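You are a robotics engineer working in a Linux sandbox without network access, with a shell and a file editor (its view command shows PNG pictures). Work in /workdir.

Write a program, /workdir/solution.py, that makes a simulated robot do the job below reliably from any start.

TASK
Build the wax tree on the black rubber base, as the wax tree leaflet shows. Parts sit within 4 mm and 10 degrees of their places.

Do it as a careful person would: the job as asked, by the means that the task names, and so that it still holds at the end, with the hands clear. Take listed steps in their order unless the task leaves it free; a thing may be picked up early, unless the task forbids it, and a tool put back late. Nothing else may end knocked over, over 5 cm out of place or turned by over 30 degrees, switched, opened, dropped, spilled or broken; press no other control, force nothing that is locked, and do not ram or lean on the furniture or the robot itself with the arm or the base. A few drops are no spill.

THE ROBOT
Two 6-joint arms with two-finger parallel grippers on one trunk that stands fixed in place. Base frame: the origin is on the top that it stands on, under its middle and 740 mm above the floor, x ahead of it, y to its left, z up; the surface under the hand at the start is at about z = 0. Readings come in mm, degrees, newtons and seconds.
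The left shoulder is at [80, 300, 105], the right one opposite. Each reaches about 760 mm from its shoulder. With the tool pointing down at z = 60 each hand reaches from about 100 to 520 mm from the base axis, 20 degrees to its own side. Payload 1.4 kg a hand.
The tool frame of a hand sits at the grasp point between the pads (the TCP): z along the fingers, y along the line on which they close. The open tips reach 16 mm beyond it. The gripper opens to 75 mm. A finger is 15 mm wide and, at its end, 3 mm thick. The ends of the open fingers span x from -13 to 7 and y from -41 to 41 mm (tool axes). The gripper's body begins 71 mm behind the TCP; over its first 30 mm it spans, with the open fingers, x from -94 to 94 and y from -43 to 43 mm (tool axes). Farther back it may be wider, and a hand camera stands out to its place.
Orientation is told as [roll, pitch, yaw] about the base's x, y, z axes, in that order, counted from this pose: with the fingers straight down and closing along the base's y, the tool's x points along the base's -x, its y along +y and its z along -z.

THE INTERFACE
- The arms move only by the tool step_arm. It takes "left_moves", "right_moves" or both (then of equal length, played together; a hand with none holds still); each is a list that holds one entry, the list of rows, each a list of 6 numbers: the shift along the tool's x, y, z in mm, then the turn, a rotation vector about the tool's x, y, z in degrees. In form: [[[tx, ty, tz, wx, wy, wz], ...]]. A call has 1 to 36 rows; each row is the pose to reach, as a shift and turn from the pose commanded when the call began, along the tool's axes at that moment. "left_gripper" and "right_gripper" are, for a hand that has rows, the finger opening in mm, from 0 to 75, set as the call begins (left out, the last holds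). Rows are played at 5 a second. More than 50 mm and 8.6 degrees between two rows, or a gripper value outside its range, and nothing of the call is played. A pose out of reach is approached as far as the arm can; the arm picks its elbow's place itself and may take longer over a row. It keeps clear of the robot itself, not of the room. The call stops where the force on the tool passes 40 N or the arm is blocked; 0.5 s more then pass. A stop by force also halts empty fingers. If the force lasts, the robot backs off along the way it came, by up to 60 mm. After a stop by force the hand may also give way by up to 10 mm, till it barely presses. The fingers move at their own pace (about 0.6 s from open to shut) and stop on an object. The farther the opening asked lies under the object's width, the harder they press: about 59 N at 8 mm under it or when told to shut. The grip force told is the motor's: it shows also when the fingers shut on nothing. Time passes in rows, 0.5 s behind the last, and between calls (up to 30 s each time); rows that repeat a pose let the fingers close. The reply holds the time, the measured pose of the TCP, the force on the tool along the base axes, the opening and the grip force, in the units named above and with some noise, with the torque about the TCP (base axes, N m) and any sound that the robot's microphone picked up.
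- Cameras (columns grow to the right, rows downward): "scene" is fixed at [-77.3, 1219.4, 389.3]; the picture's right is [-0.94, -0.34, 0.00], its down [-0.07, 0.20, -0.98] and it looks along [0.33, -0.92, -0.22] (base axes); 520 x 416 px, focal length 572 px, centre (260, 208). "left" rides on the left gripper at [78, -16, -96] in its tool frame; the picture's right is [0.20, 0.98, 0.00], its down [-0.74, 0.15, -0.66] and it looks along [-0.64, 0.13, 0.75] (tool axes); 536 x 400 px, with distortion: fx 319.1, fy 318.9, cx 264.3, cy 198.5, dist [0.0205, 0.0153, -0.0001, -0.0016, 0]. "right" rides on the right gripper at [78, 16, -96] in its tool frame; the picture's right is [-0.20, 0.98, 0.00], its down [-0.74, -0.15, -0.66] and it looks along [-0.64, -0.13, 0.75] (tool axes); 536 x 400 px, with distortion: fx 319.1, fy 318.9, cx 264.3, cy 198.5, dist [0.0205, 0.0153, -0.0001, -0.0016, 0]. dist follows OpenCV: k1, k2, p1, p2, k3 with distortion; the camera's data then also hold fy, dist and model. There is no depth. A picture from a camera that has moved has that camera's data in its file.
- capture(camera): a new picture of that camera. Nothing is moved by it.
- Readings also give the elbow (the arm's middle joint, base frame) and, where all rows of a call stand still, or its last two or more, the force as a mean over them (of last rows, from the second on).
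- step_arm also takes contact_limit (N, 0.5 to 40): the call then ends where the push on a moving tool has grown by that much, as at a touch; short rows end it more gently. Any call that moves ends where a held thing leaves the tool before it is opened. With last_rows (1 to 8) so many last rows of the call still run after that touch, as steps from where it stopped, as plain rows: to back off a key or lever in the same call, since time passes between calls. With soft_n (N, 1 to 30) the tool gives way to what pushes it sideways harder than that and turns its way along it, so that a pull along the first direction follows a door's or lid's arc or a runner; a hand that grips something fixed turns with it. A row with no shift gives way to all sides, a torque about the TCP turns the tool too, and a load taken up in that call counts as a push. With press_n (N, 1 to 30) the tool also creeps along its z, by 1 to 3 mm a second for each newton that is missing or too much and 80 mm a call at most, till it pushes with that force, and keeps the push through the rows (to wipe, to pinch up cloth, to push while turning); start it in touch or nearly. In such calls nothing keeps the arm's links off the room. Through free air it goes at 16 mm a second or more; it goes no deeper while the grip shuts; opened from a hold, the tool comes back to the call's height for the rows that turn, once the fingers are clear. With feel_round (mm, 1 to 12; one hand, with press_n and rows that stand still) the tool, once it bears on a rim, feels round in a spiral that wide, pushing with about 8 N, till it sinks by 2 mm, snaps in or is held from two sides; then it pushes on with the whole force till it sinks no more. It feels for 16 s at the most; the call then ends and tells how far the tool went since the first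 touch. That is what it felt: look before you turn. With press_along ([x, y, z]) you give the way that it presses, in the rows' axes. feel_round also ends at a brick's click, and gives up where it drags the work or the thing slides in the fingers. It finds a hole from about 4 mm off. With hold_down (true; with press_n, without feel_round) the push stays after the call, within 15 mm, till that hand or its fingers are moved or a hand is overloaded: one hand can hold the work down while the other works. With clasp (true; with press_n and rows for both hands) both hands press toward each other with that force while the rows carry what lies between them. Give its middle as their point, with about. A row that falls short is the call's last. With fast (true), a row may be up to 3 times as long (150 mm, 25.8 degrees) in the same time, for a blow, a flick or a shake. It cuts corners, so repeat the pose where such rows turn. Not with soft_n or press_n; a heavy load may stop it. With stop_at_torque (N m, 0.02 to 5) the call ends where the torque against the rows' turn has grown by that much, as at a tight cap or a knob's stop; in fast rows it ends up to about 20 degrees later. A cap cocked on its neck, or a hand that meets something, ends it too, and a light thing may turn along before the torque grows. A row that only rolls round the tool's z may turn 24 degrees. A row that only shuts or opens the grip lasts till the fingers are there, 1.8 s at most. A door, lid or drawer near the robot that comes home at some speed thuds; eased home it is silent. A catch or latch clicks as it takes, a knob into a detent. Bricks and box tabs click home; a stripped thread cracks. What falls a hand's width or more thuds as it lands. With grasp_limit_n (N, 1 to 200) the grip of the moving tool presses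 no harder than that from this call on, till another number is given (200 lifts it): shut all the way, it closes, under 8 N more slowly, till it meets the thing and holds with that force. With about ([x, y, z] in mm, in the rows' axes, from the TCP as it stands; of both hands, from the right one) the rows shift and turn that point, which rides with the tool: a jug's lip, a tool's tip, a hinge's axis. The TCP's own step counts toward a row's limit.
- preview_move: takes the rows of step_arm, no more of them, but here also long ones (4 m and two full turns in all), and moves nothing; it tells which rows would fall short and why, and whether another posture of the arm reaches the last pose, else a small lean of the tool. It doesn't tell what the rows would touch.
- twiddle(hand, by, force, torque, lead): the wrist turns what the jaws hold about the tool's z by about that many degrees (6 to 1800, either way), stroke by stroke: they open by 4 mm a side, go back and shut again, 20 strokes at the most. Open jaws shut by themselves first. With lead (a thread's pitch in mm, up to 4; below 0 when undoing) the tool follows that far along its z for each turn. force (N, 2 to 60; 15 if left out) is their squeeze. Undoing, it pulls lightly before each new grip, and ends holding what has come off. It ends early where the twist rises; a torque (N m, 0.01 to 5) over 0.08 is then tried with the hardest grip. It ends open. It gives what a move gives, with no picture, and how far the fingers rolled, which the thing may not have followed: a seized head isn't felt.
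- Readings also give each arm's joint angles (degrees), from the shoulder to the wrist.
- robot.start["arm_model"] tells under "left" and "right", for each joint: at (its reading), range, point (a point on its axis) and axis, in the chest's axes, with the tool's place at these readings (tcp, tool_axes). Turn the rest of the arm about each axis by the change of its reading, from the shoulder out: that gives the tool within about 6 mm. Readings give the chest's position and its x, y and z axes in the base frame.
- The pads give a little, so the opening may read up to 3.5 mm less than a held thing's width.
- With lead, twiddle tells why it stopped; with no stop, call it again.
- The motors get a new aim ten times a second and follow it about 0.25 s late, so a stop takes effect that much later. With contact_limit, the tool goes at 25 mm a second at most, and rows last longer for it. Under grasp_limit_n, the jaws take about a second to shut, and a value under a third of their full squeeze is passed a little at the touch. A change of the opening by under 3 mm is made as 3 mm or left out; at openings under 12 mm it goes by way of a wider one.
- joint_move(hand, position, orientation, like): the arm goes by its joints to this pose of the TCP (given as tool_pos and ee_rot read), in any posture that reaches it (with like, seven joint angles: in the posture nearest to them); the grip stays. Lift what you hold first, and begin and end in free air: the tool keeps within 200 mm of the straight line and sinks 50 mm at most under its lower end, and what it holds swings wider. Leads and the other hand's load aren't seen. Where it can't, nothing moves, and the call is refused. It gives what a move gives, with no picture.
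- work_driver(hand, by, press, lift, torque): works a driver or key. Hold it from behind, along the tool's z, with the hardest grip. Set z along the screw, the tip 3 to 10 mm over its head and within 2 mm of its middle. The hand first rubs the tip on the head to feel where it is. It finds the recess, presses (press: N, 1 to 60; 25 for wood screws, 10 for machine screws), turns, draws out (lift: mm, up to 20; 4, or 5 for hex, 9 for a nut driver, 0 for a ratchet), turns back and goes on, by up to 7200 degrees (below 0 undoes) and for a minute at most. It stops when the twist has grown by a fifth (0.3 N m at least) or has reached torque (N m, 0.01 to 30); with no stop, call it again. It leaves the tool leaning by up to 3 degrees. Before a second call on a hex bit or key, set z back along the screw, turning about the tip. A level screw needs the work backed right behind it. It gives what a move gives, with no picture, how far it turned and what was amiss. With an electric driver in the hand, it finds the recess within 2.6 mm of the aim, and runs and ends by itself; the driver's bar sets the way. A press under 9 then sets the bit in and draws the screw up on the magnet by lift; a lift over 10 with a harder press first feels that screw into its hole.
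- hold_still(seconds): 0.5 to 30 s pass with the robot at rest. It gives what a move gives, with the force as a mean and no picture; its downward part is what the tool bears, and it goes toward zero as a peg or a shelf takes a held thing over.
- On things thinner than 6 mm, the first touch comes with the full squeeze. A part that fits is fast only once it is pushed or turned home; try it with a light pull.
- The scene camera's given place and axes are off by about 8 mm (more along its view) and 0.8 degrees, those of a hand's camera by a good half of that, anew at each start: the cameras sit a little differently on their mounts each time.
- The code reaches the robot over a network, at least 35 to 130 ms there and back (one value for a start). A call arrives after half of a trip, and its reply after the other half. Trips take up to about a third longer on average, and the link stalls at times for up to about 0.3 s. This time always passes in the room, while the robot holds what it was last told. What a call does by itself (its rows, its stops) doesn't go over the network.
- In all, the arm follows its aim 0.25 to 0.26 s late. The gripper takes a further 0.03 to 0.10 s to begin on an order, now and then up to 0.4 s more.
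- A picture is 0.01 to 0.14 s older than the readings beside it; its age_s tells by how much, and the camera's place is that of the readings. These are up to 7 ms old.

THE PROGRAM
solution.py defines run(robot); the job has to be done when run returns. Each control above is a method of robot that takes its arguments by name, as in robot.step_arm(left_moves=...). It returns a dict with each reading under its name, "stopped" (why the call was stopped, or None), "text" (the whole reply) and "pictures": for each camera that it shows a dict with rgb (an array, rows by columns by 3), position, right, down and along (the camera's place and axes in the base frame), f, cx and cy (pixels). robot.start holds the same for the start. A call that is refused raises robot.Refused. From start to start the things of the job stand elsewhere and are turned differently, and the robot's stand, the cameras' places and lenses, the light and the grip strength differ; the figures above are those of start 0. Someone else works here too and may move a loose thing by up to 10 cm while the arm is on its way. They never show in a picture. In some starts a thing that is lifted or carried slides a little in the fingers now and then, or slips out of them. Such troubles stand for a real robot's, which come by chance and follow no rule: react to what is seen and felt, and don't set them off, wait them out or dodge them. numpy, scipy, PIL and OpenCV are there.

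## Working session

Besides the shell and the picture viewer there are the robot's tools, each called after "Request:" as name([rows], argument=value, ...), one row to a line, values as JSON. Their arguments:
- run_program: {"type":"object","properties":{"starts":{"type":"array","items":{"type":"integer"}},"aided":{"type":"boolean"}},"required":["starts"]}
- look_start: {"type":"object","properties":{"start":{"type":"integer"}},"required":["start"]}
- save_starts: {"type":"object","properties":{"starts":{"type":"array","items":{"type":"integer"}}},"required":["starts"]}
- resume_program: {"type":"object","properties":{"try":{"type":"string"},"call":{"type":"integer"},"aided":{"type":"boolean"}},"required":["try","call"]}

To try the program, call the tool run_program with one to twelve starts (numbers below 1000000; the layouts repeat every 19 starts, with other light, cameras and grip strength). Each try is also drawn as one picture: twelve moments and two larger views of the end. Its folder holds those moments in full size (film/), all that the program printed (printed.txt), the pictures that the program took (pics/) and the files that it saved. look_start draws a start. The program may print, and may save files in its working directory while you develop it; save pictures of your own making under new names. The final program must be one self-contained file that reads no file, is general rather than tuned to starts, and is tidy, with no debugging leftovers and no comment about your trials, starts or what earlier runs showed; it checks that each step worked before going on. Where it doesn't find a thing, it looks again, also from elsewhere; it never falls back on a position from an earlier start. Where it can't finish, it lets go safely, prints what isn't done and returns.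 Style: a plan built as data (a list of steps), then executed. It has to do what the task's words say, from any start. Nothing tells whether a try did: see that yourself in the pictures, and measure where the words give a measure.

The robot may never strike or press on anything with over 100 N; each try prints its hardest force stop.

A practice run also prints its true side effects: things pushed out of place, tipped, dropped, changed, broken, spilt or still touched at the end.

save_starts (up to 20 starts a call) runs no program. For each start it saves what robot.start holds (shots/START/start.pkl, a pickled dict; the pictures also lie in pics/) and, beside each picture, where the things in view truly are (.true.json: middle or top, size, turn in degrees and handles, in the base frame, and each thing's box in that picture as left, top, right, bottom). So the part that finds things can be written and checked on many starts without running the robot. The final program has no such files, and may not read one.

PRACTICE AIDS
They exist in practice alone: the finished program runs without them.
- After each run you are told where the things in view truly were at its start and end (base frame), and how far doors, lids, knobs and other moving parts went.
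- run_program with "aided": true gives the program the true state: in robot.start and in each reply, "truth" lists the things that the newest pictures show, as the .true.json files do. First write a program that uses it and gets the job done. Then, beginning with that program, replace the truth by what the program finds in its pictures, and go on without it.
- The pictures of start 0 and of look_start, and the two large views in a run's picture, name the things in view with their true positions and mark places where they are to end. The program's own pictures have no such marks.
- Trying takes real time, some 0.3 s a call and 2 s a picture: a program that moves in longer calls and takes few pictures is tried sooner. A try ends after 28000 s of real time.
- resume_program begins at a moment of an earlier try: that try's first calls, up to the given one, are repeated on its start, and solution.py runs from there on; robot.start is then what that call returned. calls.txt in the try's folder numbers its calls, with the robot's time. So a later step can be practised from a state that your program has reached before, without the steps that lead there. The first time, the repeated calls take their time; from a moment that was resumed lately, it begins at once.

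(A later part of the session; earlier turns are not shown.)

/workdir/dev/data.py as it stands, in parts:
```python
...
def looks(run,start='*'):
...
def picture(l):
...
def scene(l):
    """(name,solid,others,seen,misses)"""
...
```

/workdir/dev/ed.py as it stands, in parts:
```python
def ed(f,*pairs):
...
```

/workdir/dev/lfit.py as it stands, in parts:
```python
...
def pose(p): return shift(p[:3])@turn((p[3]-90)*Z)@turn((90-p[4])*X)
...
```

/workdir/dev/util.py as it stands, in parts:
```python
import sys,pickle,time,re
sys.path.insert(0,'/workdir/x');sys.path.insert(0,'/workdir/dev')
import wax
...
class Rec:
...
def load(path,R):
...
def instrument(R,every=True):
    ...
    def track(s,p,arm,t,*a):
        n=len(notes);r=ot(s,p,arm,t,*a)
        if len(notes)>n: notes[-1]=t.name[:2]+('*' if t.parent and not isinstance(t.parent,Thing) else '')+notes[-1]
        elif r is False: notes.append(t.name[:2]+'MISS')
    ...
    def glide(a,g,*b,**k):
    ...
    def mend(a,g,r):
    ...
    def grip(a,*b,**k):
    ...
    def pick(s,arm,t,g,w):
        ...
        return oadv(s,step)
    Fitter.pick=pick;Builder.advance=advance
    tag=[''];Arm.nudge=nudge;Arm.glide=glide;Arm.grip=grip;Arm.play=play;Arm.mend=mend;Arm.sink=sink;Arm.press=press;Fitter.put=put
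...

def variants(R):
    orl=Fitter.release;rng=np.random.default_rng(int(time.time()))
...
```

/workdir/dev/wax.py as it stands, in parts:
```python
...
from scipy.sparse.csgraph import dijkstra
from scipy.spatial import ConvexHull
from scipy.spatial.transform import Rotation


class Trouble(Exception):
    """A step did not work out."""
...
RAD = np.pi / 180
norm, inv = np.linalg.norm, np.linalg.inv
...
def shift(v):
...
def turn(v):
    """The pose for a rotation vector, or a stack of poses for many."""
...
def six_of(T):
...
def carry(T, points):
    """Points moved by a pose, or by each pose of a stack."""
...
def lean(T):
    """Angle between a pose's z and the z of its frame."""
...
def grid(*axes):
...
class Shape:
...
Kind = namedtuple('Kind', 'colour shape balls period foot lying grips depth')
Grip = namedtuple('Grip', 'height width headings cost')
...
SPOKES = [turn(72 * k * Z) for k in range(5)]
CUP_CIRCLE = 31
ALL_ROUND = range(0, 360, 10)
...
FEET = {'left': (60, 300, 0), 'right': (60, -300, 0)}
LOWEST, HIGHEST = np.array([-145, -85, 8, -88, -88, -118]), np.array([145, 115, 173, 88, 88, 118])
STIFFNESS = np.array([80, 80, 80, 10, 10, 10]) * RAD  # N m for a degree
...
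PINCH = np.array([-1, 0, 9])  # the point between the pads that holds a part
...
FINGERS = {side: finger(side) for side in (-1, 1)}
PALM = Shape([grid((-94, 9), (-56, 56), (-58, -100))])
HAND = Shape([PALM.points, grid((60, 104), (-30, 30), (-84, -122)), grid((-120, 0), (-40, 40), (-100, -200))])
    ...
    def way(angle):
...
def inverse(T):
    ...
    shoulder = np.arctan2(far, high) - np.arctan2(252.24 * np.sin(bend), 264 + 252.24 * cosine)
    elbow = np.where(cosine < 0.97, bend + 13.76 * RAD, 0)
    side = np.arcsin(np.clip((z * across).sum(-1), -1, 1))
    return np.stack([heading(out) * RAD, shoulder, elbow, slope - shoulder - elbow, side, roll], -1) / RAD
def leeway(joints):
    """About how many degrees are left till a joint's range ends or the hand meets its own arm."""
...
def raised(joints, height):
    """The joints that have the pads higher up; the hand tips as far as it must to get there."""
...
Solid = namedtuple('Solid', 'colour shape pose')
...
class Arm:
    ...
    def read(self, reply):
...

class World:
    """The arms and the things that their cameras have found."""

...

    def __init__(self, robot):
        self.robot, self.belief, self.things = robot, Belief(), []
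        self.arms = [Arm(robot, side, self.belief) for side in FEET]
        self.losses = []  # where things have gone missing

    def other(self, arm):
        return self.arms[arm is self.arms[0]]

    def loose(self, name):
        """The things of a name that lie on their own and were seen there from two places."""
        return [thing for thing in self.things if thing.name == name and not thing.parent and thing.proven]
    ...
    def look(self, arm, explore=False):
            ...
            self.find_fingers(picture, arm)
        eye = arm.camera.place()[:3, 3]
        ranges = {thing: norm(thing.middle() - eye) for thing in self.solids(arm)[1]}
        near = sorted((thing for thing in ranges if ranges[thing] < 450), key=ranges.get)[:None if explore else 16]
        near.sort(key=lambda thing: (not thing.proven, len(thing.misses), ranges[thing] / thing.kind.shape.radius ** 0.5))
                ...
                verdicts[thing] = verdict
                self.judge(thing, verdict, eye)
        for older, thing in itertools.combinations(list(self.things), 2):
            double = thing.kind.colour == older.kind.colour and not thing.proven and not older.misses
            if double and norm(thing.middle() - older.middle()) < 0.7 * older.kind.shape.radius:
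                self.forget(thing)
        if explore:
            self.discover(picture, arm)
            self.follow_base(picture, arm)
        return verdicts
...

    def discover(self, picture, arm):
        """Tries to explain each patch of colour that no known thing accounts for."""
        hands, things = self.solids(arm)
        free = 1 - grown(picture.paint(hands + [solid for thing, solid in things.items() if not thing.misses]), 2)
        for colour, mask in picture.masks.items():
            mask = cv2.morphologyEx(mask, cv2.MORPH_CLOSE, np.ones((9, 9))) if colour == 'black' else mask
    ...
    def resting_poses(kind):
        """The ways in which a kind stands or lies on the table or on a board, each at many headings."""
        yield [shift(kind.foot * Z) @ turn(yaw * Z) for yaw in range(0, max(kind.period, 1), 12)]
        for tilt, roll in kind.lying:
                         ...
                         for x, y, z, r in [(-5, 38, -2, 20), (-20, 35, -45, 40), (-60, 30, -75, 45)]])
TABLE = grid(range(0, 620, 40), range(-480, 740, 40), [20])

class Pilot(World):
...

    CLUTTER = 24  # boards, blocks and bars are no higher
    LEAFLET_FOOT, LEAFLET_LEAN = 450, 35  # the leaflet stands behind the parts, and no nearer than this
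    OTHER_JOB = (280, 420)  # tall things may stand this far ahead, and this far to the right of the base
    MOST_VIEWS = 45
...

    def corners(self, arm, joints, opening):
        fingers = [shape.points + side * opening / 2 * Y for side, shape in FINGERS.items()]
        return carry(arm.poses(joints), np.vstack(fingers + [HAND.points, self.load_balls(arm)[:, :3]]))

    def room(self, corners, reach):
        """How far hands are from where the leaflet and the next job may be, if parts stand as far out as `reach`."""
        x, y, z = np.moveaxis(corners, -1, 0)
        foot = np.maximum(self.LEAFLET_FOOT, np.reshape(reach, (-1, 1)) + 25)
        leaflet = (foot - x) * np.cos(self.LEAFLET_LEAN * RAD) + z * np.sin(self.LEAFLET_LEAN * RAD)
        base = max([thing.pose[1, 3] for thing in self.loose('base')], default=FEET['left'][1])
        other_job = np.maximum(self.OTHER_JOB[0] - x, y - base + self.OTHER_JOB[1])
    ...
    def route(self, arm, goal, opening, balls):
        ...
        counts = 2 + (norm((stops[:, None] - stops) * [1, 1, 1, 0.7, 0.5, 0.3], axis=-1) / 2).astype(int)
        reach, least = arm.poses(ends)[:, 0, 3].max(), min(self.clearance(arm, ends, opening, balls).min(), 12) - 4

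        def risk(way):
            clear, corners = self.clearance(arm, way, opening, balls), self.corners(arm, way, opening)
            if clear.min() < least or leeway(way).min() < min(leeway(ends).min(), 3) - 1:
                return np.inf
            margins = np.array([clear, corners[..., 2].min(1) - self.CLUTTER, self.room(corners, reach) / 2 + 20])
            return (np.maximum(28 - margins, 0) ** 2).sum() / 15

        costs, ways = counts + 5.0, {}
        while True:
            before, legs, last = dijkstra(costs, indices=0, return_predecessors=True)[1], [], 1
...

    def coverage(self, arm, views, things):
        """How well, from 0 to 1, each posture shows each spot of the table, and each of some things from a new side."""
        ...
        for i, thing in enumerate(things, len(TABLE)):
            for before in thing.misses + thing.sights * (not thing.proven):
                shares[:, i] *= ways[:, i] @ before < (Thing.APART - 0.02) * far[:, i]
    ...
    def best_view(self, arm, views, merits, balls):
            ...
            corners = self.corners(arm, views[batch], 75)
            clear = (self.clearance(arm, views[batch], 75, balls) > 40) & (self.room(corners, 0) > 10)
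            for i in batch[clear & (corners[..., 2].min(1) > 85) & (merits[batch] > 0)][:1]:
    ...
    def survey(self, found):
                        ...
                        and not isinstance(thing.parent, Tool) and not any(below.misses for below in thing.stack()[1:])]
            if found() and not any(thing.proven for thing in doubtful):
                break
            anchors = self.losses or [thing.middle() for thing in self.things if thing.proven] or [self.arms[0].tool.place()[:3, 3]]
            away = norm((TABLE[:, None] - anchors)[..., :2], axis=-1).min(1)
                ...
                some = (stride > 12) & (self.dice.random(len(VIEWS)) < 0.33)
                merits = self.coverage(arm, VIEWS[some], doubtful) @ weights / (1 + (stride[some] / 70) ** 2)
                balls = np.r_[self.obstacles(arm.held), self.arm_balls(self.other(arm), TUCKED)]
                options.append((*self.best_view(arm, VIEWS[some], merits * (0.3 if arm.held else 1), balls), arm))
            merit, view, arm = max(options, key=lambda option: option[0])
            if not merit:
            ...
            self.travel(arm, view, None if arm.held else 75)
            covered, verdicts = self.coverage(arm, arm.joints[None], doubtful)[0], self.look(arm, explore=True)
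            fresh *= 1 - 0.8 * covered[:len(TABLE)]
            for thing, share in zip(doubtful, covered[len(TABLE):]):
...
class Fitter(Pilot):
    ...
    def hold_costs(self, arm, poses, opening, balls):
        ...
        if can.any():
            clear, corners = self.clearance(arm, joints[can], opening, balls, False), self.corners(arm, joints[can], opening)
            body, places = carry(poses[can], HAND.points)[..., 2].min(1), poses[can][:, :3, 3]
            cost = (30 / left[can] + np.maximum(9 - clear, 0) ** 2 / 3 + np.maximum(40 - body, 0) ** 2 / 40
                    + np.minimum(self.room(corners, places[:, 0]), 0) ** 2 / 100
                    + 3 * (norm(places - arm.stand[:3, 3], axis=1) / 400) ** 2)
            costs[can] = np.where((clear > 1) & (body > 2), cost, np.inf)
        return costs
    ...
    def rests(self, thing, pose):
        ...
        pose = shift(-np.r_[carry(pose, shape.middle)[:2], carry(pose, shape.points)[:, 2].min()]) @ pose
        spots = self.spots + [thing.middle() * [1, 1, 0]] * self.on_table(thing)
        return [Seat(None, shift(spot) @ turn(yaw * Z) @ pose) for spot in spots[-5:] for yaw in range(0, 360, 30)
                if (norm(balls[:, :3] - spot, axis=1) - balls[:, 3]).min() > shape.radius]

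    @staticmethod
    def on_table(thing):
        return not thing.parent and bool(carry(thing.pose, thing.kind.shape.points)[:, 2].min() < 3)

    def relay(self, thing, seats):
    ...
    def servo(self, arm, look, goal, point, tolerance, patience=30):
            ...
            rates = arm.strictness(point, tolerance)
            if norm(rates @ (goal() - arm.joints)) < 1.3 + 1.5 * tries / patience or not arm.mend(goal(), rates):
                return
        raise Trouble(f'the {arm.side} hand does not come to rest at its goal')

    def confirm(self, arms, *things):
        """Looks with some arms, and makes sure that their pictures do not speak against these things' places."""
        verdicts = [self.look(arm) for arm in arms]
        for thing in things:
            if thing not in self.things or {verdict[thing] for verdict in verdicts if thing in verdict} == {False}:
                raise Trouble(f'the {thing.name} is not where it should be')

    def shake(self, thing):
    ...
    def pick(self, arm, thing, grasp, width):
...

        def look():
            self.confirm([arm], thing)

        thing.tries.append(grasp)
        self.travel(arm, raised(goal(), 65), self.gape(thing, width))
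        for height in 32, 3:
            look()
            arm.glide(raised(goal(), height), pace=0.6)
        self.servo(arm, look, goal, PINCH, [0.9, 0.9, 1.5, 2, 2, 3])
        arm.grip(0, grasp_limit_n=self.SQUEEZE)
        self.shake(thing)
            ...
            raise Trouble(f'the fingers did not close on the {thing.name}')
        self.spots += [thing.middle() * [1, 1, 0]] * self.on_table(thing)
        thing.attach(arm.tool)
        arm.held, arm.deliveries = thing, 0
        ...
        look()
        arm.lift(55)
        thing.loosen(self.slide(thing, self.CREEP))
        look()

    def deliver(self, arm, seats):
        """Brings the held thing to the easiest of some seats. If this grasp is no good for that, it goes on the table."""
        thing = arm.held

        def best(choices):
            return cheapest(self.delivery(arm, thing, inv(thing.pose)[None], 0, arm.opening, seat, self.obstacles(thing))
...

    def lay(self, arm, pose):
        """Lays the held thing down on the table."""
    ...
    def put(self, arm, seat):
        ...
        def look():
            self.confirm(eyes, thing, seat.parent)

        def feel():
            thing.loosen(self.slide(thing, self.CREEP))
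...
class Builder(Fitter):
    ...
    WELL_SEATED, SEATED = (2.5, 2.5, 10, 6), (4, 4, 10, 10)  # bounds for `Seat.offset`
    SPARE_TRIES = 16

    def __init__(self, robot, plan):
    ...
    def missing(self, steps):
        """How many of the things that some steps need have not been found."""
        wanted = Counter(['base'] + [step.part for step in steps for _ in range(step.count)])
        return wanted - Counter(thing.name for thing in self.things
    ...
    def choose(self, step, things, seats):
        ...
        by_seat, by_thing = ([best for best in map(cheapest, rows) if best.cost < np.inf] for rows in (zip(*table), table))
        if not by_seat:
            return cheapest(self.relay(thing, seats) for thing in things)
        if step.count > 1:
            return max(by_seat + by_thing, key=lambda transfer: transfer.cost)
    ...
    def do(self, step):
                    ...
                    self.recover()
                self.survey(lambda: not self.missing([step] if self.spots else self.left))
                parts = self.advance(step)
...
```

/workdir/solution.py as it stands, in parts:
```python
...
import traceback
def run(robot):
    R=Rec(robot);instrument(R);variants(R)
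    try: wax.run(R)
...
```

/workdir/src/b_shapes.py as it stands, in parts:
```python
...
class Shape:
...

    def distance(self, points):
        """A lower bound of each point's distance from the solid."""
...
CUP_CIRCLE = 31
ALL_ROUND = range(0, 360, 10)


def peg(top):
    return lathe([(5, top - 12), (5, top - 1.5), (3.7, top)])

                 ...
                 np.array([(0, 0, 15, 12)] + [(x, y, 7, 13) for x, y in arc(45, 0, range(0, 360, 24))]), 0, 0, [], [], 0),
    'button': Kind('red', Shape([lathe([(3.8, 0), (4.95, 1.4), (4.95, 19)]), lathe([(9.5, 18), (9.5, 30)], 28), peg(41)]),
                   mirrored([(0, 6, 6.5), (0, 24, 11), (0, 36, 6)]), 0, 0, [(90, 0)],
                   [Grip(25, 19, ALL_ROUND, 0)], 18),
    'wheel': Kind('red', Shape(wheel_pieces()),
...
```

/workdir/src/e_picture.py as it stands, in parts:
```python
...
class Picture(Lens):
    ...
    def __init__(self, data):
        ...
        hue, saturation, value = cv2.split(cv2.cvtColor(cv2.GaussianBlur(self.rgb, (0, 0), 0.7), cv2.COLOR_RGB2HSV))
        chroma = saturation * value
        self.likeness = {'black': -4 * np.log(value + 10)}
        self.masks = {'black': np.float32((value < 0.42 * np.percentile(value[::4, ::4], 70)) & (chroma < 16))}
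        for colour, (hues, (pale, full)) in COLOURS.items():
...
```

```bash
cd /workdir/dev && cp -r ../src ../src_020 && cat ed.py && cat > /tmp/e1.py <<'E'
import sys;sys.path.insert(0,'/workdir/dev')
from ed import ed
ed('b_','''    def distance(self, points):''','''    def wire(self, step):
        """Points along all edges, no farther apart than a step."""
        points = [np.linspace(a, b, 2 + int(norm(a - b) / step)) for a, b in self.points[self.ends]]
        return np.unique(np.vstack(points).round(3), axis=0)

    def distance(self, points):''',
'''ALL_ROUND = range(0, 360, 10)
''','''ALL_ROUND = range(0, 360, 10)
SHEET = shift(44.5 * Z) @ turn(-60 * Y)  # the leaflet is told by the black disc in its lower right corner
SHEET_CORNERS = carry(SHEET, np.array([(-51, -85, 0), (251, -85, 0), (251, 335, 0), (-51, 335, 0)]))
LEAFLET = Shape([np.r_[SHEET_CORNERS, grid([168], (-85, 335), [0])]])
''',
'''    'button': Kind(''','''    'leaflet': Kind('black', Shape([carry(SHEET, lathe([(34.5, 0), (34.5, 0.1)], 48))]),
                    np.c_[np.vstack(np.linspace(SHEET_CORNERS[:3], SHEET_CORNERS[1:], 9)), [8] * 27], 360, 0, [], [], 0),
    'button': Kind(''',
'[Grip(25, 19, ALL_ROUND, 0)], 18)','[Grip(25, 19, ALL_ROUND, 0), Grip(36.5, 10, ALL_ROUND, 12)], 18)')
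ed('c_','[-145, -85, 8,','[-145, -85, 25,',
'''PALM = Shape([grid((-94, 9), (-56, 56), (-58, -100))])''','''PALM = Shape([slab([(9, -58), (-94, -69), (-94, -100), (9, -100)], 56)])''',
'''    elbow = np.where(cosine < 0.97, bend + 13.76 * RAD, 0)
''','''    elbow = bend + 13.76 * RAD
''')
ed('e_','''        chroma = saturation * value
''','''        chroma = saturation * value
        self.grey = chroma < 0.22 * value
''')
ed('g_','''class World:
''','''class Ground:
    """A map of where the table has been seen to be bare. Elsewhere there may be boards, blocks and bars."""

    CELL, CLUTTER = 8, 18
    XS, YS = np.arange(0, 680, CELL), np.arange(-520, 760, CELL)
    POINTS = grid(XS, YS, [0])

    def __init__(self):
        self.bare, self.margins = np.zeros((2, len(self.POINTS)))

    def note(self, picture, camera, hidden):
        seen = carry(inv(camera), self.POINTS)
        pixels = picture.pixels(seen)
        shown = picture.shows(pixels, 1) & (seen[:, 2] > 1) & (norm(seen, axis=1) < min(2.5 * camera[2, 3], 450))
        column, row = pixels[shown].round().astype(int).T
        self.bare[shown] += 0.5 * (1 - hidden[row, column]) * (picture.grey[row, column] - self.bare[shown])
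        bare = np.uint8(self.bare > 0.3).reshape(len(self.XS), -1)
        self.margins = self.CELL * cv2.distanceTransform(bare, cv2.DIST_L2, 5).ravel()

    def height(self, points):
        """How high the clutter may be under each point."""
        cells = ((points - self.POINTS[0]) / self.CELL).round().astype(int)
        margins = self.margins[np.ravel_multi_index((cells[..., 0], cells[..., 1]), (len(self.XS), len(self.YS)), 'clip')]
        return np.interp(margins, (self.CELL / 2, 2 * self.CELL), (self.CLUTTER, 0))


class World:
''',
'''        self.robot, self.belief, self.things = robot, Belief(), []
''','''        self.robot, self.belief, self.ground, self.things = robot, Belief(), Ground(), []
''',
'''        self.losses = []  # where things have gone missing
''','''        self.losses = []  # where things have gone missing
        self.bearings = []  # directions in which the right camera has seen things that the left one found

    def oriented(self, arm):
        """Whether an arm knows its place well enough not to take a pattern for its neighbour."""
        return arm is self.arms[0] or len(self.bearings) > 2
''',
'''        eye = arm.camera.place()[:3, 3]
        ranges = {thing: norm(thing.middle() - eye) for thing in self.solids(arm)[1]}
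''','''        eye, oriented = arm.camera.place()[:3, 3], self.oriented(arm)
        ranges = {thing: norm(thing.middle() - eye) for thing in self.solids(arm)[1] if oriented or not thing.kind.foot}
''',
'''                self.judge(thing, verdict, eye)
        for older''','''                self.judge(thing, verdict, eye)
            if verdict and not oriented:
                thing.note(self.bearings, eye)
        for older''',
'''        if explore:
            self.discover(picture, arm)
''','''        if oriented:
            hands, things = self.solids(arm)
            known = grown(picture.paint(hands + [solid for thing, solid in things.items() if not thing.misses]), 2)
            self.ground.note(picture, arm.camera.place(), known)
        if oriented and explore:
            self.discover(picture, arm, 1 - known)
''',
'''    def discover(self, picture, arm):
        """Tries to explain each patch of colour that no known thing accounts for."""
        hands, things = self.solids(arm)
        free = 1 - grown(picture.paint(hands + [solid for thing, solid in things.items() if not thing.misses]), 2)
''','''    def discover(self, picture, arm, free):
        """Tries to explain each patch of colour that no known thing accounts for."""
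''',
'for yaw in range(0, max(kind.period, 1), 12)]','for yaw in range(0, kind.period % 360 or 1, 12)]')
ed('h_','''    CLUTTER = 24  # boards, blocks and bars are no higher
    LEAFLET_FOOT, LEAFLET_LEAN = 450, 35  # the leaflet stands behind the parts, and no nearer than this
''','''    LEAFLET_FOOT = 460  # till the leaflet is found, it is taken to stand right behind the parts and all across the table
''',
'''TABLE = grid(''','''HAND_WIRE, FINGER_WIRES = HAND.wire(60), {side: shape.wire(25) for side, shape in FINGERS.items()}
TABLE = grid(''',
'''        fingers = [shape.points + side * opening / 2 * Y for side, shape in FINGERS.items()]
        return carry(arm.poses(joints), np.vstack(fingers + [HAND.points, self.load_balls(arm)[:, :3]]))

    def room(self, corners, reach):
        """How far hands are from where the leaflet and the next job may be, if parts stand as far out as `reach`."""
        x, y, z = np.moveaxis(corners, -1, 0)
        foot = np.maximum(self.LEAFLET_FOOT, np.reshape(reach, (-1, 1)) + 25)
        leaflet = (foot - x) * np.cos(self.LEAFLET_LEAN * RAD) + z * np.sin(self.LEAFLET_LEAN * RAD)
''','''        fingers = [wire + side * opening / 2 * Y for side, wire in FINGER_WIRES.items()]
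        balls = [ball[:3] + ball[3] * np.r_[np.eye(3), -np.eye(3)] for ball in self.load_balls(arm) if load]
        return carry(arm.poses(joints), np.vstack(fingers + balls + [HAND_WIRE]))

    def room(self, corners):
        """How far hands are from the leaflet, from where the next job may be, and from the robot's back."""
        x, y, z = np.moveaxis(corners, -1, 0)
        leaflet = (corners - self.LEAFLET_FOOT * X) @ SHEET[:3, 2]
        for found in self.loose('leaflet')[-1:]:
            leaflet = LEAFLET.distance(carry(inv(found.pose), corners.reshape(-1, 3))).reshape(x.shape)
''',
'def corners(self, arm, joints, opening):','def corners(self, arm, joints, opening, load=True):',
'''        reach, least = arm.poses(ends)[:, 0, 3].max(), min(self.clearance(arm, ends, opening, balls).min(), 12) - 4

        def risk(way):
            clear, corners = self.clearance(arm, way, opening, balls), self.corners(arm, way, opening)
            if clear.min() < least or leeway(way).min() < min(leeway(ends).min(), 3) - 1:
                return np.inf
            margins = np.array([clear, corners[..., 2].min(1) - self.CLUTTER, self.room(corners, reach) / 2 + 20])
            return (np.maximum(28 - margins, 0) ** 2).sum() / 15

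        costs, ways = counts + 5.0, {}
''','''
        def margins(way):
            corners = self.corners(arm, way, opening)
            return np.c_[self.clearance(arm, way, opening, balls), corners[..., 2].min(1) - Ground.CLUTTER - 6,
                         self.room(corners), 4 * leeway(way)]

        def risk(way):
            left = margins(way)
            return np.inf if (left < least).any() else (np.maximum(28 - left[:, :3], 0) ** 2).sum() / 15

        costs, ways, least = counts + 5.0, {}, np.minimum(margins(ends).min(0), 12) - 4
''',
'''    def coverage(self, arm, views, things):''','''    def coverage(self, arm, views, things):''',
'''            for before in thing.misses + thing.sights * (not thing.proven):''','''            for before in thing.misses + thing.sights * (not thing.proven) if self.oriented(arm) else self.bearings:''',
'(self.room(corners, 0) > 10)','(self.room(corners) > 25)',
'''            if found() and not any(thing.proven for thing in doubtful):
                break
''','''            if found() and not any(thing.proven for thing in doubtful) and all(map(self.oriented, self.arms)):
                break
            landmarks = [thing for thing in self.things if thing.proven and not thing.kind.foot]
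''',
'''                merits = self.coverage(arm, VIEWS[some], doubtful) @ weights / (1 + (stride[some] / 70) ** 2)
                balls = np.r_[self.obstacles(arm.held), self.arm_balls(self.other(arm), TUCKED)]
                options.append((*self.best_view(arm, VIEWS[some], merits * (0.3 if arm.held else 1), balls), arm))
''','''                if self.oriented(arm):
                    merits = self.coverage(arm, VIEWS[some], doubtful) @ weights * (0.3 if arm.held else 1)
                else:
                    merits = self.coverage(arm, VIEWS[some], landmarks)[:, len(TABLE):].sum(1) * 30
                balls = np.r_[self.obstacles(arm.held), self.arm_balls(self.other(arm), TUCKED)]
                options.append((*self.best_view(arm, VIEWS[some], merits / (1 + (stride[some] / 70) ** 2), balls), arm))
''',
'''            covered, verdicts = self.coverage(arm, arm.joints[None], doubtful)[0], self.look(arm, explore=True)
''','''            covered = self.coverage(arm, arm.joints[None], doubtful)[0] * self.oriented(arm)
            verdicts = self.look(arm, explore=True)
''')
ed('i_','''    def __init__(self, robot):
        super().__init__(robot)
        self.spots = []  # where parts were taken off the bare table

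''','',
'''            clear, corners = self.clearance(arm, joints[can], opening, balls, False), self.corners(arm, joints[can], opening)
            body, places = carry(poses[can], HAND.points)[..., 2].min(1), poses[can][:, :3, 3]
            cost = (30 / left[can] + np.maximum(9 - clear, 0) ** 2 / 3 + np.maximum(40 - body, 0) ** 2 / 40
                    + np.minimum(self.room(corners, places[:, 0]), 0) ** 2 / 100
                    + 3 * (norm(places - arm.stand[:3, 3], axis=1) / 400) ** 2)
''','''            clear, corners = self.clearance(arm, joints[can], opening, balls, False), self.corners(arm, joints[can], opening, False)
            body, scrape = carry(poses[can], HAND.points)[..., 2].min(1), (self.ground.height(corners) - corners[..., 2]).max(1)
            wants = np.maximum([9 - clear, 40 - body, scrape, 25 - self.room(corners)], 0)
            cost = (30 / left[can] + [1 / 3, 1 / 60, 1 / 3, 1 / 15] @ wants ** 2
                    + 3 * (norm(poses[can][:, :3, 3] - arm.stand[:3, 3], axis=1) / 400) ** 2)
''',
'''        spots = self.spots + [thing.middle() * [1, 1, 0]] * self.on_table(thing)
        return [Seat(None, shift(spot) @ turn(yaw * Z) @ pose) for spot in spots[-5:] for yaw in range(0, 360, 30)
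                if (norm(balls[:, :3] - spot, axis=1) - balls[:, 3]).min() > shape.radius]

    @staticmethod
    def on_table(thing):
        return not thing.parent and bool(carry(thing.pose, thing.kind.shape.points)[:, 2].min() < 3)
''','''        points, seats = Ground.POINTS, []
        space = np.min([self.ground.margins, self.room(points[:, None]) - 40,
                        (cdist(points, balls[:, :3]) - balls[:, 3]).min(1)], axis=0) - shape.radius
        merits = np.minimum(space, 40) - np.abs(points[:, 0] - 320) / 8 - norm(points - thing.middle(), axis=1) / 20
        for _ in range(4):
            if space.max() > 8:
                spot = points[space > 8][merits[space > 8].argmax()]
                seats += [Seat(None, shift(spot) @ turn(yaw * Z) @ pose) for yaw in range(0, 360, 30)]
                space[norm(points - spot, axis=1) < 100] = 0
        return seats
''',
'''            if norm(rates @ (goal() - arm.joints)) < 1.3 + 1.5 * tries / patience or not arm.mend(goal(), rates):
                return
''','''            error = norm(rates @ (goal() - arm.joints))
            if error > 12 and tries > 3:
                break
            if error < 1.3 + 1.5 * tries / patience or not arm.mend(goal(), rates):
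                return
''',
'''        """Looks with some arms, and makes sure that their pictures do not speak against these things' places."""
        verdicts = [self.look(arm) for arm in arms]
        for thing in things:
            if thing not in self.things or {verdict[thing] for verdict in verdicts if thing in verdict} == {False}:
                raise Trouble(f'the {thing.name} is not where it should be')
''','''        """Looks with some arms, makes sure that their pictures do not speak against some things, and gives all that they show."""
        verdicts = [self.look(arm) for arm in arms]
        for thing in things:
            if thing not in self.things or {verdict[thing] for verdict in verdicts if thing in verdict} == {False}:
                raise Trouble(f'the {thing.name} is not where it should be')
        return [thing for verdict in verdicts for thing in verdict if verdict[thing]]

    def eye(self, arms, target, *things):
        """Like `confirm`, but the target, or some of the stack that it belongs to, has to be seen."""
        if not any(seen.stack()[-1] is target.stack()[-1] for seen in self.confirm(arms, target, *things)):
            self.judge(target.stack()[-1], False, arms[0].camera.place()[:3, 3])
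            raise Trouble(f'the {target.name} is not in sight')
''',
'''        def look():
            self.confirm([arm], thing)

        thing.tries.append(grasp)
        self.travel(arm, raised(goal(), 65), self.gape(thing, width))
        for height in 32, 3:
            look()
            arm.glide(raised(goal(), height), pace=0.6)
        self.servo(arm, look, goal, PINCH, [0.9, 0.9, 1.5, 2, 2, 3])
''','''        thing.tries.append(grasp)
        self.travel(arm, raised(goal(), 65), self.gape(thing, width))
        for look, height in (self.confirm, 32), (self.eye, 3):
            look([arm], thing)
            arm.glide(raised(goal(), height), pace=0.6)
        self.servo(arm, lambda: self.eye([arm], thing), goal, PINCH, [0.9, 0.9, 1.5, 2, 2, 3])
''',
'''        self.spots += [thing.middle() * [1, 1, 0]] * self.on_table(thing)
''','',
'''        look()
        arm.lift(55)
        thing.loosen(self.slide(thing, self.CREEP))
        look()
''','''        self.confirm([arm], thing)
        arm.lift(55)
        thing.loosen(self.slide(thing, self.CREEP))
        self.confirm([arm], thing)
''',
'''        thing = arm.held
        arm.grip(arm.opening + self.ROOM_ON_TREE)
''','''        """Lets go in two stages, so that the part sinks into place between the pads."""
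        thing = arm.held
        for opening in arm.opening + np.array([3.3, self.ROOM_ON_TREE]):
            arm.grip(opening)
''',
'''            self.confirm(eyes, thing, seat.parent)

        def feel''','''            self.eye(eyes, seat.parent, thing)

        def feel''')
ed('a_','from scipy.spatial import ConvexHull\n','from scipy.spatial import ConvexHull\nfrom scipy.spatial.distance import cdist\n')
ed('j_',"Counter(['base'] + [step.part","Counter(['base'] + ['leaflet'] * (not self.trunk) + [step.part",
'[step] if self.spots else self.left','[step] if self.trunk else self.left',
'''        if not by_seat:
            return cheapest(self.relay(thing, seats) for thing in things)
''','''        if cheapest(by_seat).cost > self.AWKWARD:
            return cheapest(by_seat + [self.relay(thing, seats) for thing in things])
''',
'''    SPARE_TRIES = 16
''','''    AWKWARD = 90  # a transfer that costs more may be better made by way of the table
    SPARE_TRIES = 16
''')
E
python3 /tmp/e1.py && sh build.sh; ls; cat build.sh
```

```text
def ed(f,*pairs):
    f='/workdir/src/'+[x for x in __import__('os').listdir('/workdir/src') if x.startswith(f)][0]
    s=open(f).read()
    for a,b in zip(pairs[::2],pairs[1::2]):
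        assert s.count(a)==1,(f,s.count(a),a)
        s=s.replace(a,b)
    open(f,'w').write(s)
__pycache__
build.sh
data.py
e1.py
ed.py
ev.py
lfind.py
lfit.py
lg.sh
part.sh
rel.py
sh.py
sum.sh
sv.py
t.py
t1.py
t2.py
t3.py
t4.py
tr.py
util.py
vis.py
wax.py
#!/bin/sh
cd /workdir; python3 - <<'P'
import glob
open('dev/wax.py','w').write('\n\n\n'.join(open(f).read().strip('\n') for f in sorted(glob.glob('src/*.py')))+'\n')
P
```

```bash
cd /workdir/dev && cat > ../src/j_plan.py <<'E'
# ---------------------------------------------------------------- the job

Step = namedtuple('Step', 'title part count level seats')
Step.__doc__ = """Sets some parts of one kind. The seats are poses on the part of the trunk at that level; the base is at 0."""

CUPS = [spoke @ shift([0, CUP_CIRCLE, 3.4]) for spoke in SPOKES]
PLAN = [
    Step('set the sprue button into the base', 'button', 1, 0, [shift(8.1 * Z)]),
    Step('set the first wheel on the button', 'wheel', 1, 1, [shift(30 * Z) @ turn(yaw * Z) for yaw in range(0, 72, 6)]),
    Step('set the rings into the first wheel', 'ring', 5, 2, CUPS),
    Step('set the second wheel on the first', 'wheel', 1, 2, [shift(46 * Z)]),
    Step('set the crescents into the second wheel', 'crescent', 5, 3, CUPS),
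    Step('set the third wheel on the second', 'wheel', 1, 3, [shift(46 * Z)]),
    Step('set the drops into the third wheel', 'drop', 5, 4, CUPS),
    Step('set the star on top', 'star', 1, 4, [shift(46 * Z) @ spoke for spoke in SPOKES]),
]


class Builder(Fitter):
    """Works through a plan, and sets right what goes wrong on the way."""

    WELL_SEATED, SEATED = (2.5, 2.5, 10, 5), (4, 4, 10, 10)  # bounds for `Seat.offset`
    AWKWARD = 90  # a transfer that costs more may be better made by way of the table
    SPARE_TRIES = 16

    def __init__(self, robot, plan):
        super().__init__(robot)
        self.plan = plan

    def trunk(self):
        """The base and the parts that are stacked on its axis, from below."""
        bases = sorted(self.loose('base'), key=lambda base: (len(self.borne(base)), len(base.sights)))[-1:]
        parts = [thing for base in bases for thing in self.borne(base) if not thing.kind.foot]
        return bases + sorted(parts, key=lambda thing: len(thing.stack()))

    def seats(self, step):
        return [Seat(parent, pose) for parent in self.trunk()[step.level:][:1] for pose in step.seats]

    def sitting(self, step):
        """The parts that a step has set so far, with their seats."""
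        seats = self.seats(step)
        return {thing: min(seats, key=lambda seat: sum(seat.offset(thing)))
                for thing in self.things if seats and thing.parent is seats[0].parent and thing.name == step.part}

    def holds(self, step):
        return sum(np.less(seat.offset(thing), self.SEATED).all() for thing, seat in self.sitting(step).items()) == step.count

    def missing(self, step):
        """What has yet to be found before a step; before the first one that is the whole kit."""
        steps, used = [step] if step.level else self.plan, self.trunk()[1:step.level + 1]
        wanted = Counter(['base'] + ['leaflet'] * (not step.level) + [each.part for each in steps for _ in range(each.count)])
        return wanted - Counter(thing.name for thing in self.things
                                if thing.proven and thing not in used and (thing.parent or not thing.misses))

    def outlook(self, step, seat):
        """How awkward the patterns of the later steps will be if this step's part goes into a seat."""
        cost = 0
        for later in self.plan:
            if later.count > 1 and self.loose(later.part):
                parts = sorted(self.loose(later.part), key=lambda thing: thing.pose[0, 3])
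                thing, tier = parts[len(parts) // 2], seat.pose @ shift(46 * (later.level - step.level - 1) * Z)
                transfers = self.transfers(thing, thing.pose, [Seat(seat.parent, tier @ pose) for pose in later.seats])
                cost += sum(min(transfer.cost, 60) ** 2 / 30 for transfer in transfers)
        return cost

    def choose(self, step, things, seats):
        """The next transfer: the easiest where there is a choice, and the hardest first where all have to be made."""
        table = [self.transfers(thing, thing.place(), seats) for thing in things]
        by_seat, by_thing = ([best for best in map(cheapest, rows) if best.cost < self.AWKWARD] for rows in (zip(*table), table))
        if not by_seat:
            return cheapest(sum(table, []) + [self.relay(thing, seats) for thing in things])
        if step.count > 1:
            return max(by_seat + by_thing, key=lambda transfer: transfer.cost)
        return min(by_seat, key=lambda transfer: transfer.cost + (len(by_seat) > 1 and self.outlook(step, transfer.seat)))

    def fetch(self, step, things, seats):
        if not things or not seats:
            raise Trouble(f'no {step.part} or no seat for it is to be seen')
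        transfer = self.choose(step, things, seats)
        if transfer.cost == np.inf:
            raise Trouble(f'no hand can bring a {step.part} to its seat')
        self.pick(transfer.arm, transfer.thing, transfer.grasp, transfer.width)
        self.deliver(transfer.arm, [transfer.seat])

    def advance(self, step):
        """Sets one more part of a step, or sets one again that is askew. Tells whether all sit well."""
        sitting = self.sitting(step)
        askew = [thing for thing, seat in sitting.items()
                 if np.greater(seat.offset(thing), self.WELL_SEATED if len(thing.tries) < 3 else self.SEATED).any()]
        free = [seat for seat in self.seats(step) if not any(seat.pose is taken.pose for taken in sitting.values())]
        holders = [arm for arm in self.arms if arm.held]
        if holders:
            self.deliver(holders[0], free)
        elif len(sitting) < step.count:
            self.fetch(step, self.loose(step.part), free)
        elif askew:
            self.fetch(step, askew[:1], [sitting[askew[0]]])
        else:
            return True
        return False

    def recover(self, step):
        """Gets the hands clear after a mishap, and feels whether they still hold anything."""
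        for arm in self.arms:
            if arm.held:
                arm.grip(0)
                arm.held.loosen(self.jolt(arm.held))
                if arm.opening < 2:
                    self.lose(arm, self.seats(step))
            if self.clearance(arm, arm.joints[None], arm.opening, self.obstacles(arm.held))[0] < 15 or arm.tool.place()[2, 3] < 70:
                arm.lift(45)
            self.look(arm, explore=True)

    def persist(self, step, action, tries):
        """Repeats an action till it succeeds, and recovers from its troubles. Tells whether it did."""
        troubled = False
        for _ in range(tries):
            try:
                if troubled:
                    troubled = False
                    self.recover(step)
                if action():
                    return True
            except (Trouble, self.robot.Refused) as trouble:
                print(f'Trying again: {trouble}.')
                troubled = True
        return False

    def do(self, step):
        def attempt():
            self.survey(lambda: not self.missing(step))
            return self.advance(step)

        return self.persist(step, attempt, step.count + self.SPARE_TRIES)

    def withdraw(self):
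        """Puts down what a hand still holds, and folds the arms."""
        for arm in self.arms:
            if arm.held:
                self.deliver(arm, [])
            self.travel(arm, TUCKED)
        return True

    def build(self):
        """Gives the steps that are not done."""
        for arm in self.arms:
            arm.settle()
            self.look(arm, explore=True)
        if all(self.do(step) for step in self.plan):
            for step in self.plan:
                if step.level == self.plan[-1].level and not self.holds(step):
                    self.do(step)
        self.persist(self.plan[-1], self.withdraw, 4)
        return [step for step in self.plan if not self.holds(step)]


def run(robot):
    undone = Builder(robot, PLAN).build()
    for step in undone:
        print(f'Not done: {step.title}.')
    if not undone:
        print('The wax tree stands as the leaflet shows it.')
E
python3 - <<'E'
from ed import ed
ed('h_','(280, 420)','(300, 450)')
ed('i_','''    def lay(self, arm, pose):''','''    def lose(self, arm, seats):
        """Gives up the thing that has left a hand. If it was over a seat, it is looked for there first."""
        thing, arm.held = arm.held, None
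        for seat in sorted(seats, key=lambda seat: sum(seat.offset(thing)))[:1]:
            if seat.offset(thing)[0] < 5:
                thing.attach(seat.parent)
                thing.pose, thing.misses = seat.pose, [Z]
                return
        self.forget(thing)

    def lay(self, arm, pose):''')
s=open('util.py').read()
s=s[:s.index('def variants')]
s=s.replace("""        n=len(notes);r=ot(s,p,arm,t,*a)
""","""        M,H=t.seen_from(arm.camera);sg=np.sqrt(np.linalg.eigvalsh((H@s.belief.spread@H.T)[:2,:2])[-1])
        n=len(notes);r=ot(s,p,arm,t,*a)
        if len(notes)>n and t.kind.foot and sg>5: notes[-1]+=f'~{sg:.0f}'
""")
s=s.replace("""    Fitter.pick=pick;""","""    och=Builder.choose
    def choose(s,*a):
        t=time.time();r=och(s,*a);print('choose cost %.0f'%r.cost,'relay' if r.seat and not r.seat.parent else '','%.1f s'%(time.time()-t));return r
    Builder.choose=choose
    Fitter.pick=pick;""")
open('util.py','w').write(s)
s=open('../solution.py').read().replace(';variants(R)','');open('../solution.py','w').write(s)
E
sh build.sh; cat > t5.py <<'E'
from data import *
class R: pass
W,_=pickle.load(open('/workdir/runs/020_start9/ck_43.pkl','rb'))
W.ground=Ground();W.bearings=[1,2,3];W.plan=PLAN;del W.trunk
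for n,l in looks(20,9).items():
    if n>43: break
    p=picture(l);hands=[Solid('black',sh,T@shift(s*o/2*Y)) for T,o in l['tools'] for s,sh in FINGERS.items()]+[Solid('black',PALM,T) for T,o in l['tools']]
    t=time.time();W.ground.note(p,l['cam'],grown(p.paint(hands+[x[1] for x in scene(l)]),2));dt=time.time()-t
print(dt,len(HAND_WIRE),len(FINGER_WIRES[1]))
b=W.loose('button')[0];seats=W.seats(PLAN[0])
t=time.time();print([x.cost for x in W.transfers(b,b.place(),seats)],time.time()-t)
t=time.time();r=W.relay(b,seats);print(r.cost,r.arm.side,six_of(r.seat.pose),r.width,time.time()-t)
r2=cheapest(W.transfers(b,r.seat.pose,seats));print(r2.cost,r2.arm.side,r2.width,180-lean(r2.grasp),r2.grasp[2,0],r2.arm.solve(r.seat.pose@r2.grasp),r2.arm.solve(r2.seat.place()@r2.grasp))
g=(W.ground.bare.reshape(len(Ground.XS),-1)[::-1,::-1]*255).astype(np.uint8)
cv2.imwrite('../v/a.png',cv2.resize(g,None,fx=7,fy=7,interpolation=cv2.INTER_NEAREST))
E
OMP_NUM_THREADS=1 python3 t5.py
```

```text
Traceback (most recent call last):
  File "/workdir/dev/t5.py", line 3, in <module>
    W,_=pickle.load(open('/workdir/runs/020_start9/ck_43.pkl','rb'))
        ~~~~~~~~~~~^^^^^^^^^^^^^^^^^^^^^^^^^^^^^^^^^^^^^^^^^^^^^^^^^
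TypeError: Step.__new__() missing 1 required positional argument: 'seats'
```

View /workdir/v/a.png

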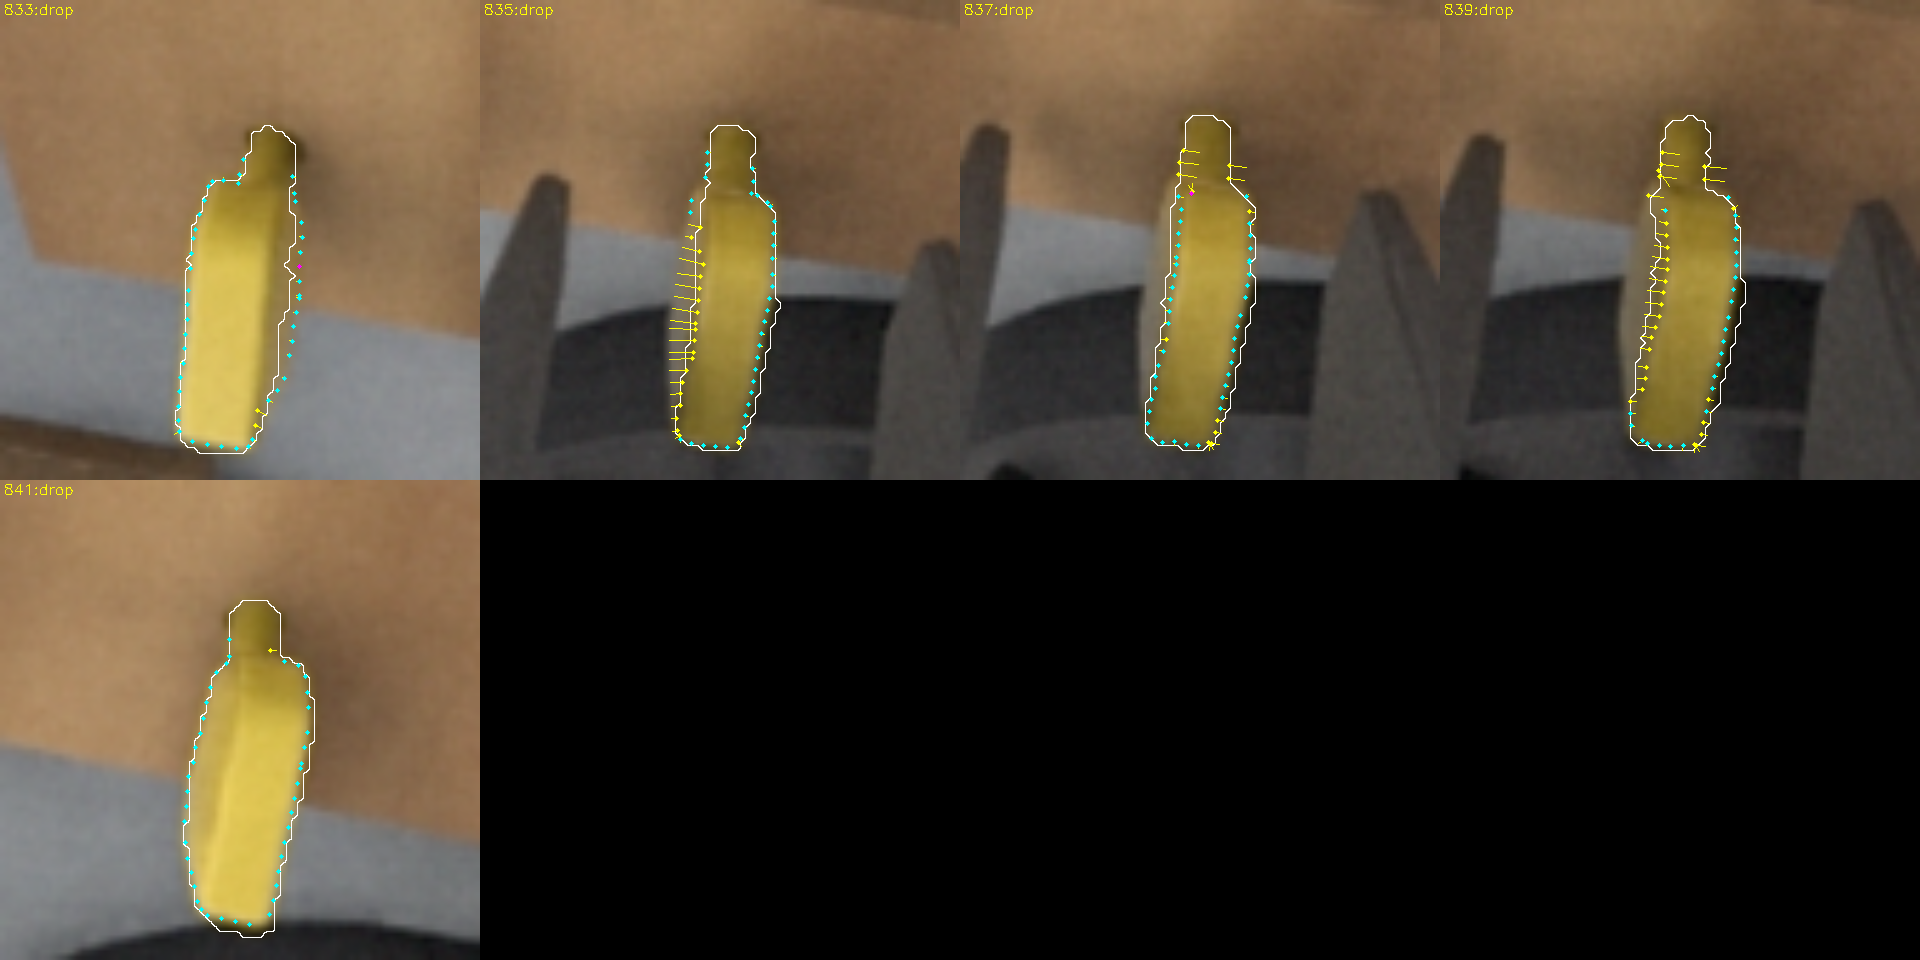

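```bash
cd /workdir/dev && sed -i 's/^class R: pass/Step.__new__.__defaults__=(None,)/' t5.py && OMP_NUM_THREADS=1 python3 t5.py
```

```text
0.00413823127746582 52 54
[inf] 0.0328977108001709
93.06612725645046 left [350.04 460.42  10.59 -40.72 121.54 123.63] 19 2.866429090499878
49.246701080716726 left 10 51.0 -0.7771459614569709 [ 54.4   47.66  79.79  80.73 -30.02 -47.1 ] [-26.22 -15.05 144.71  16.87  39.67 -45.38]
```

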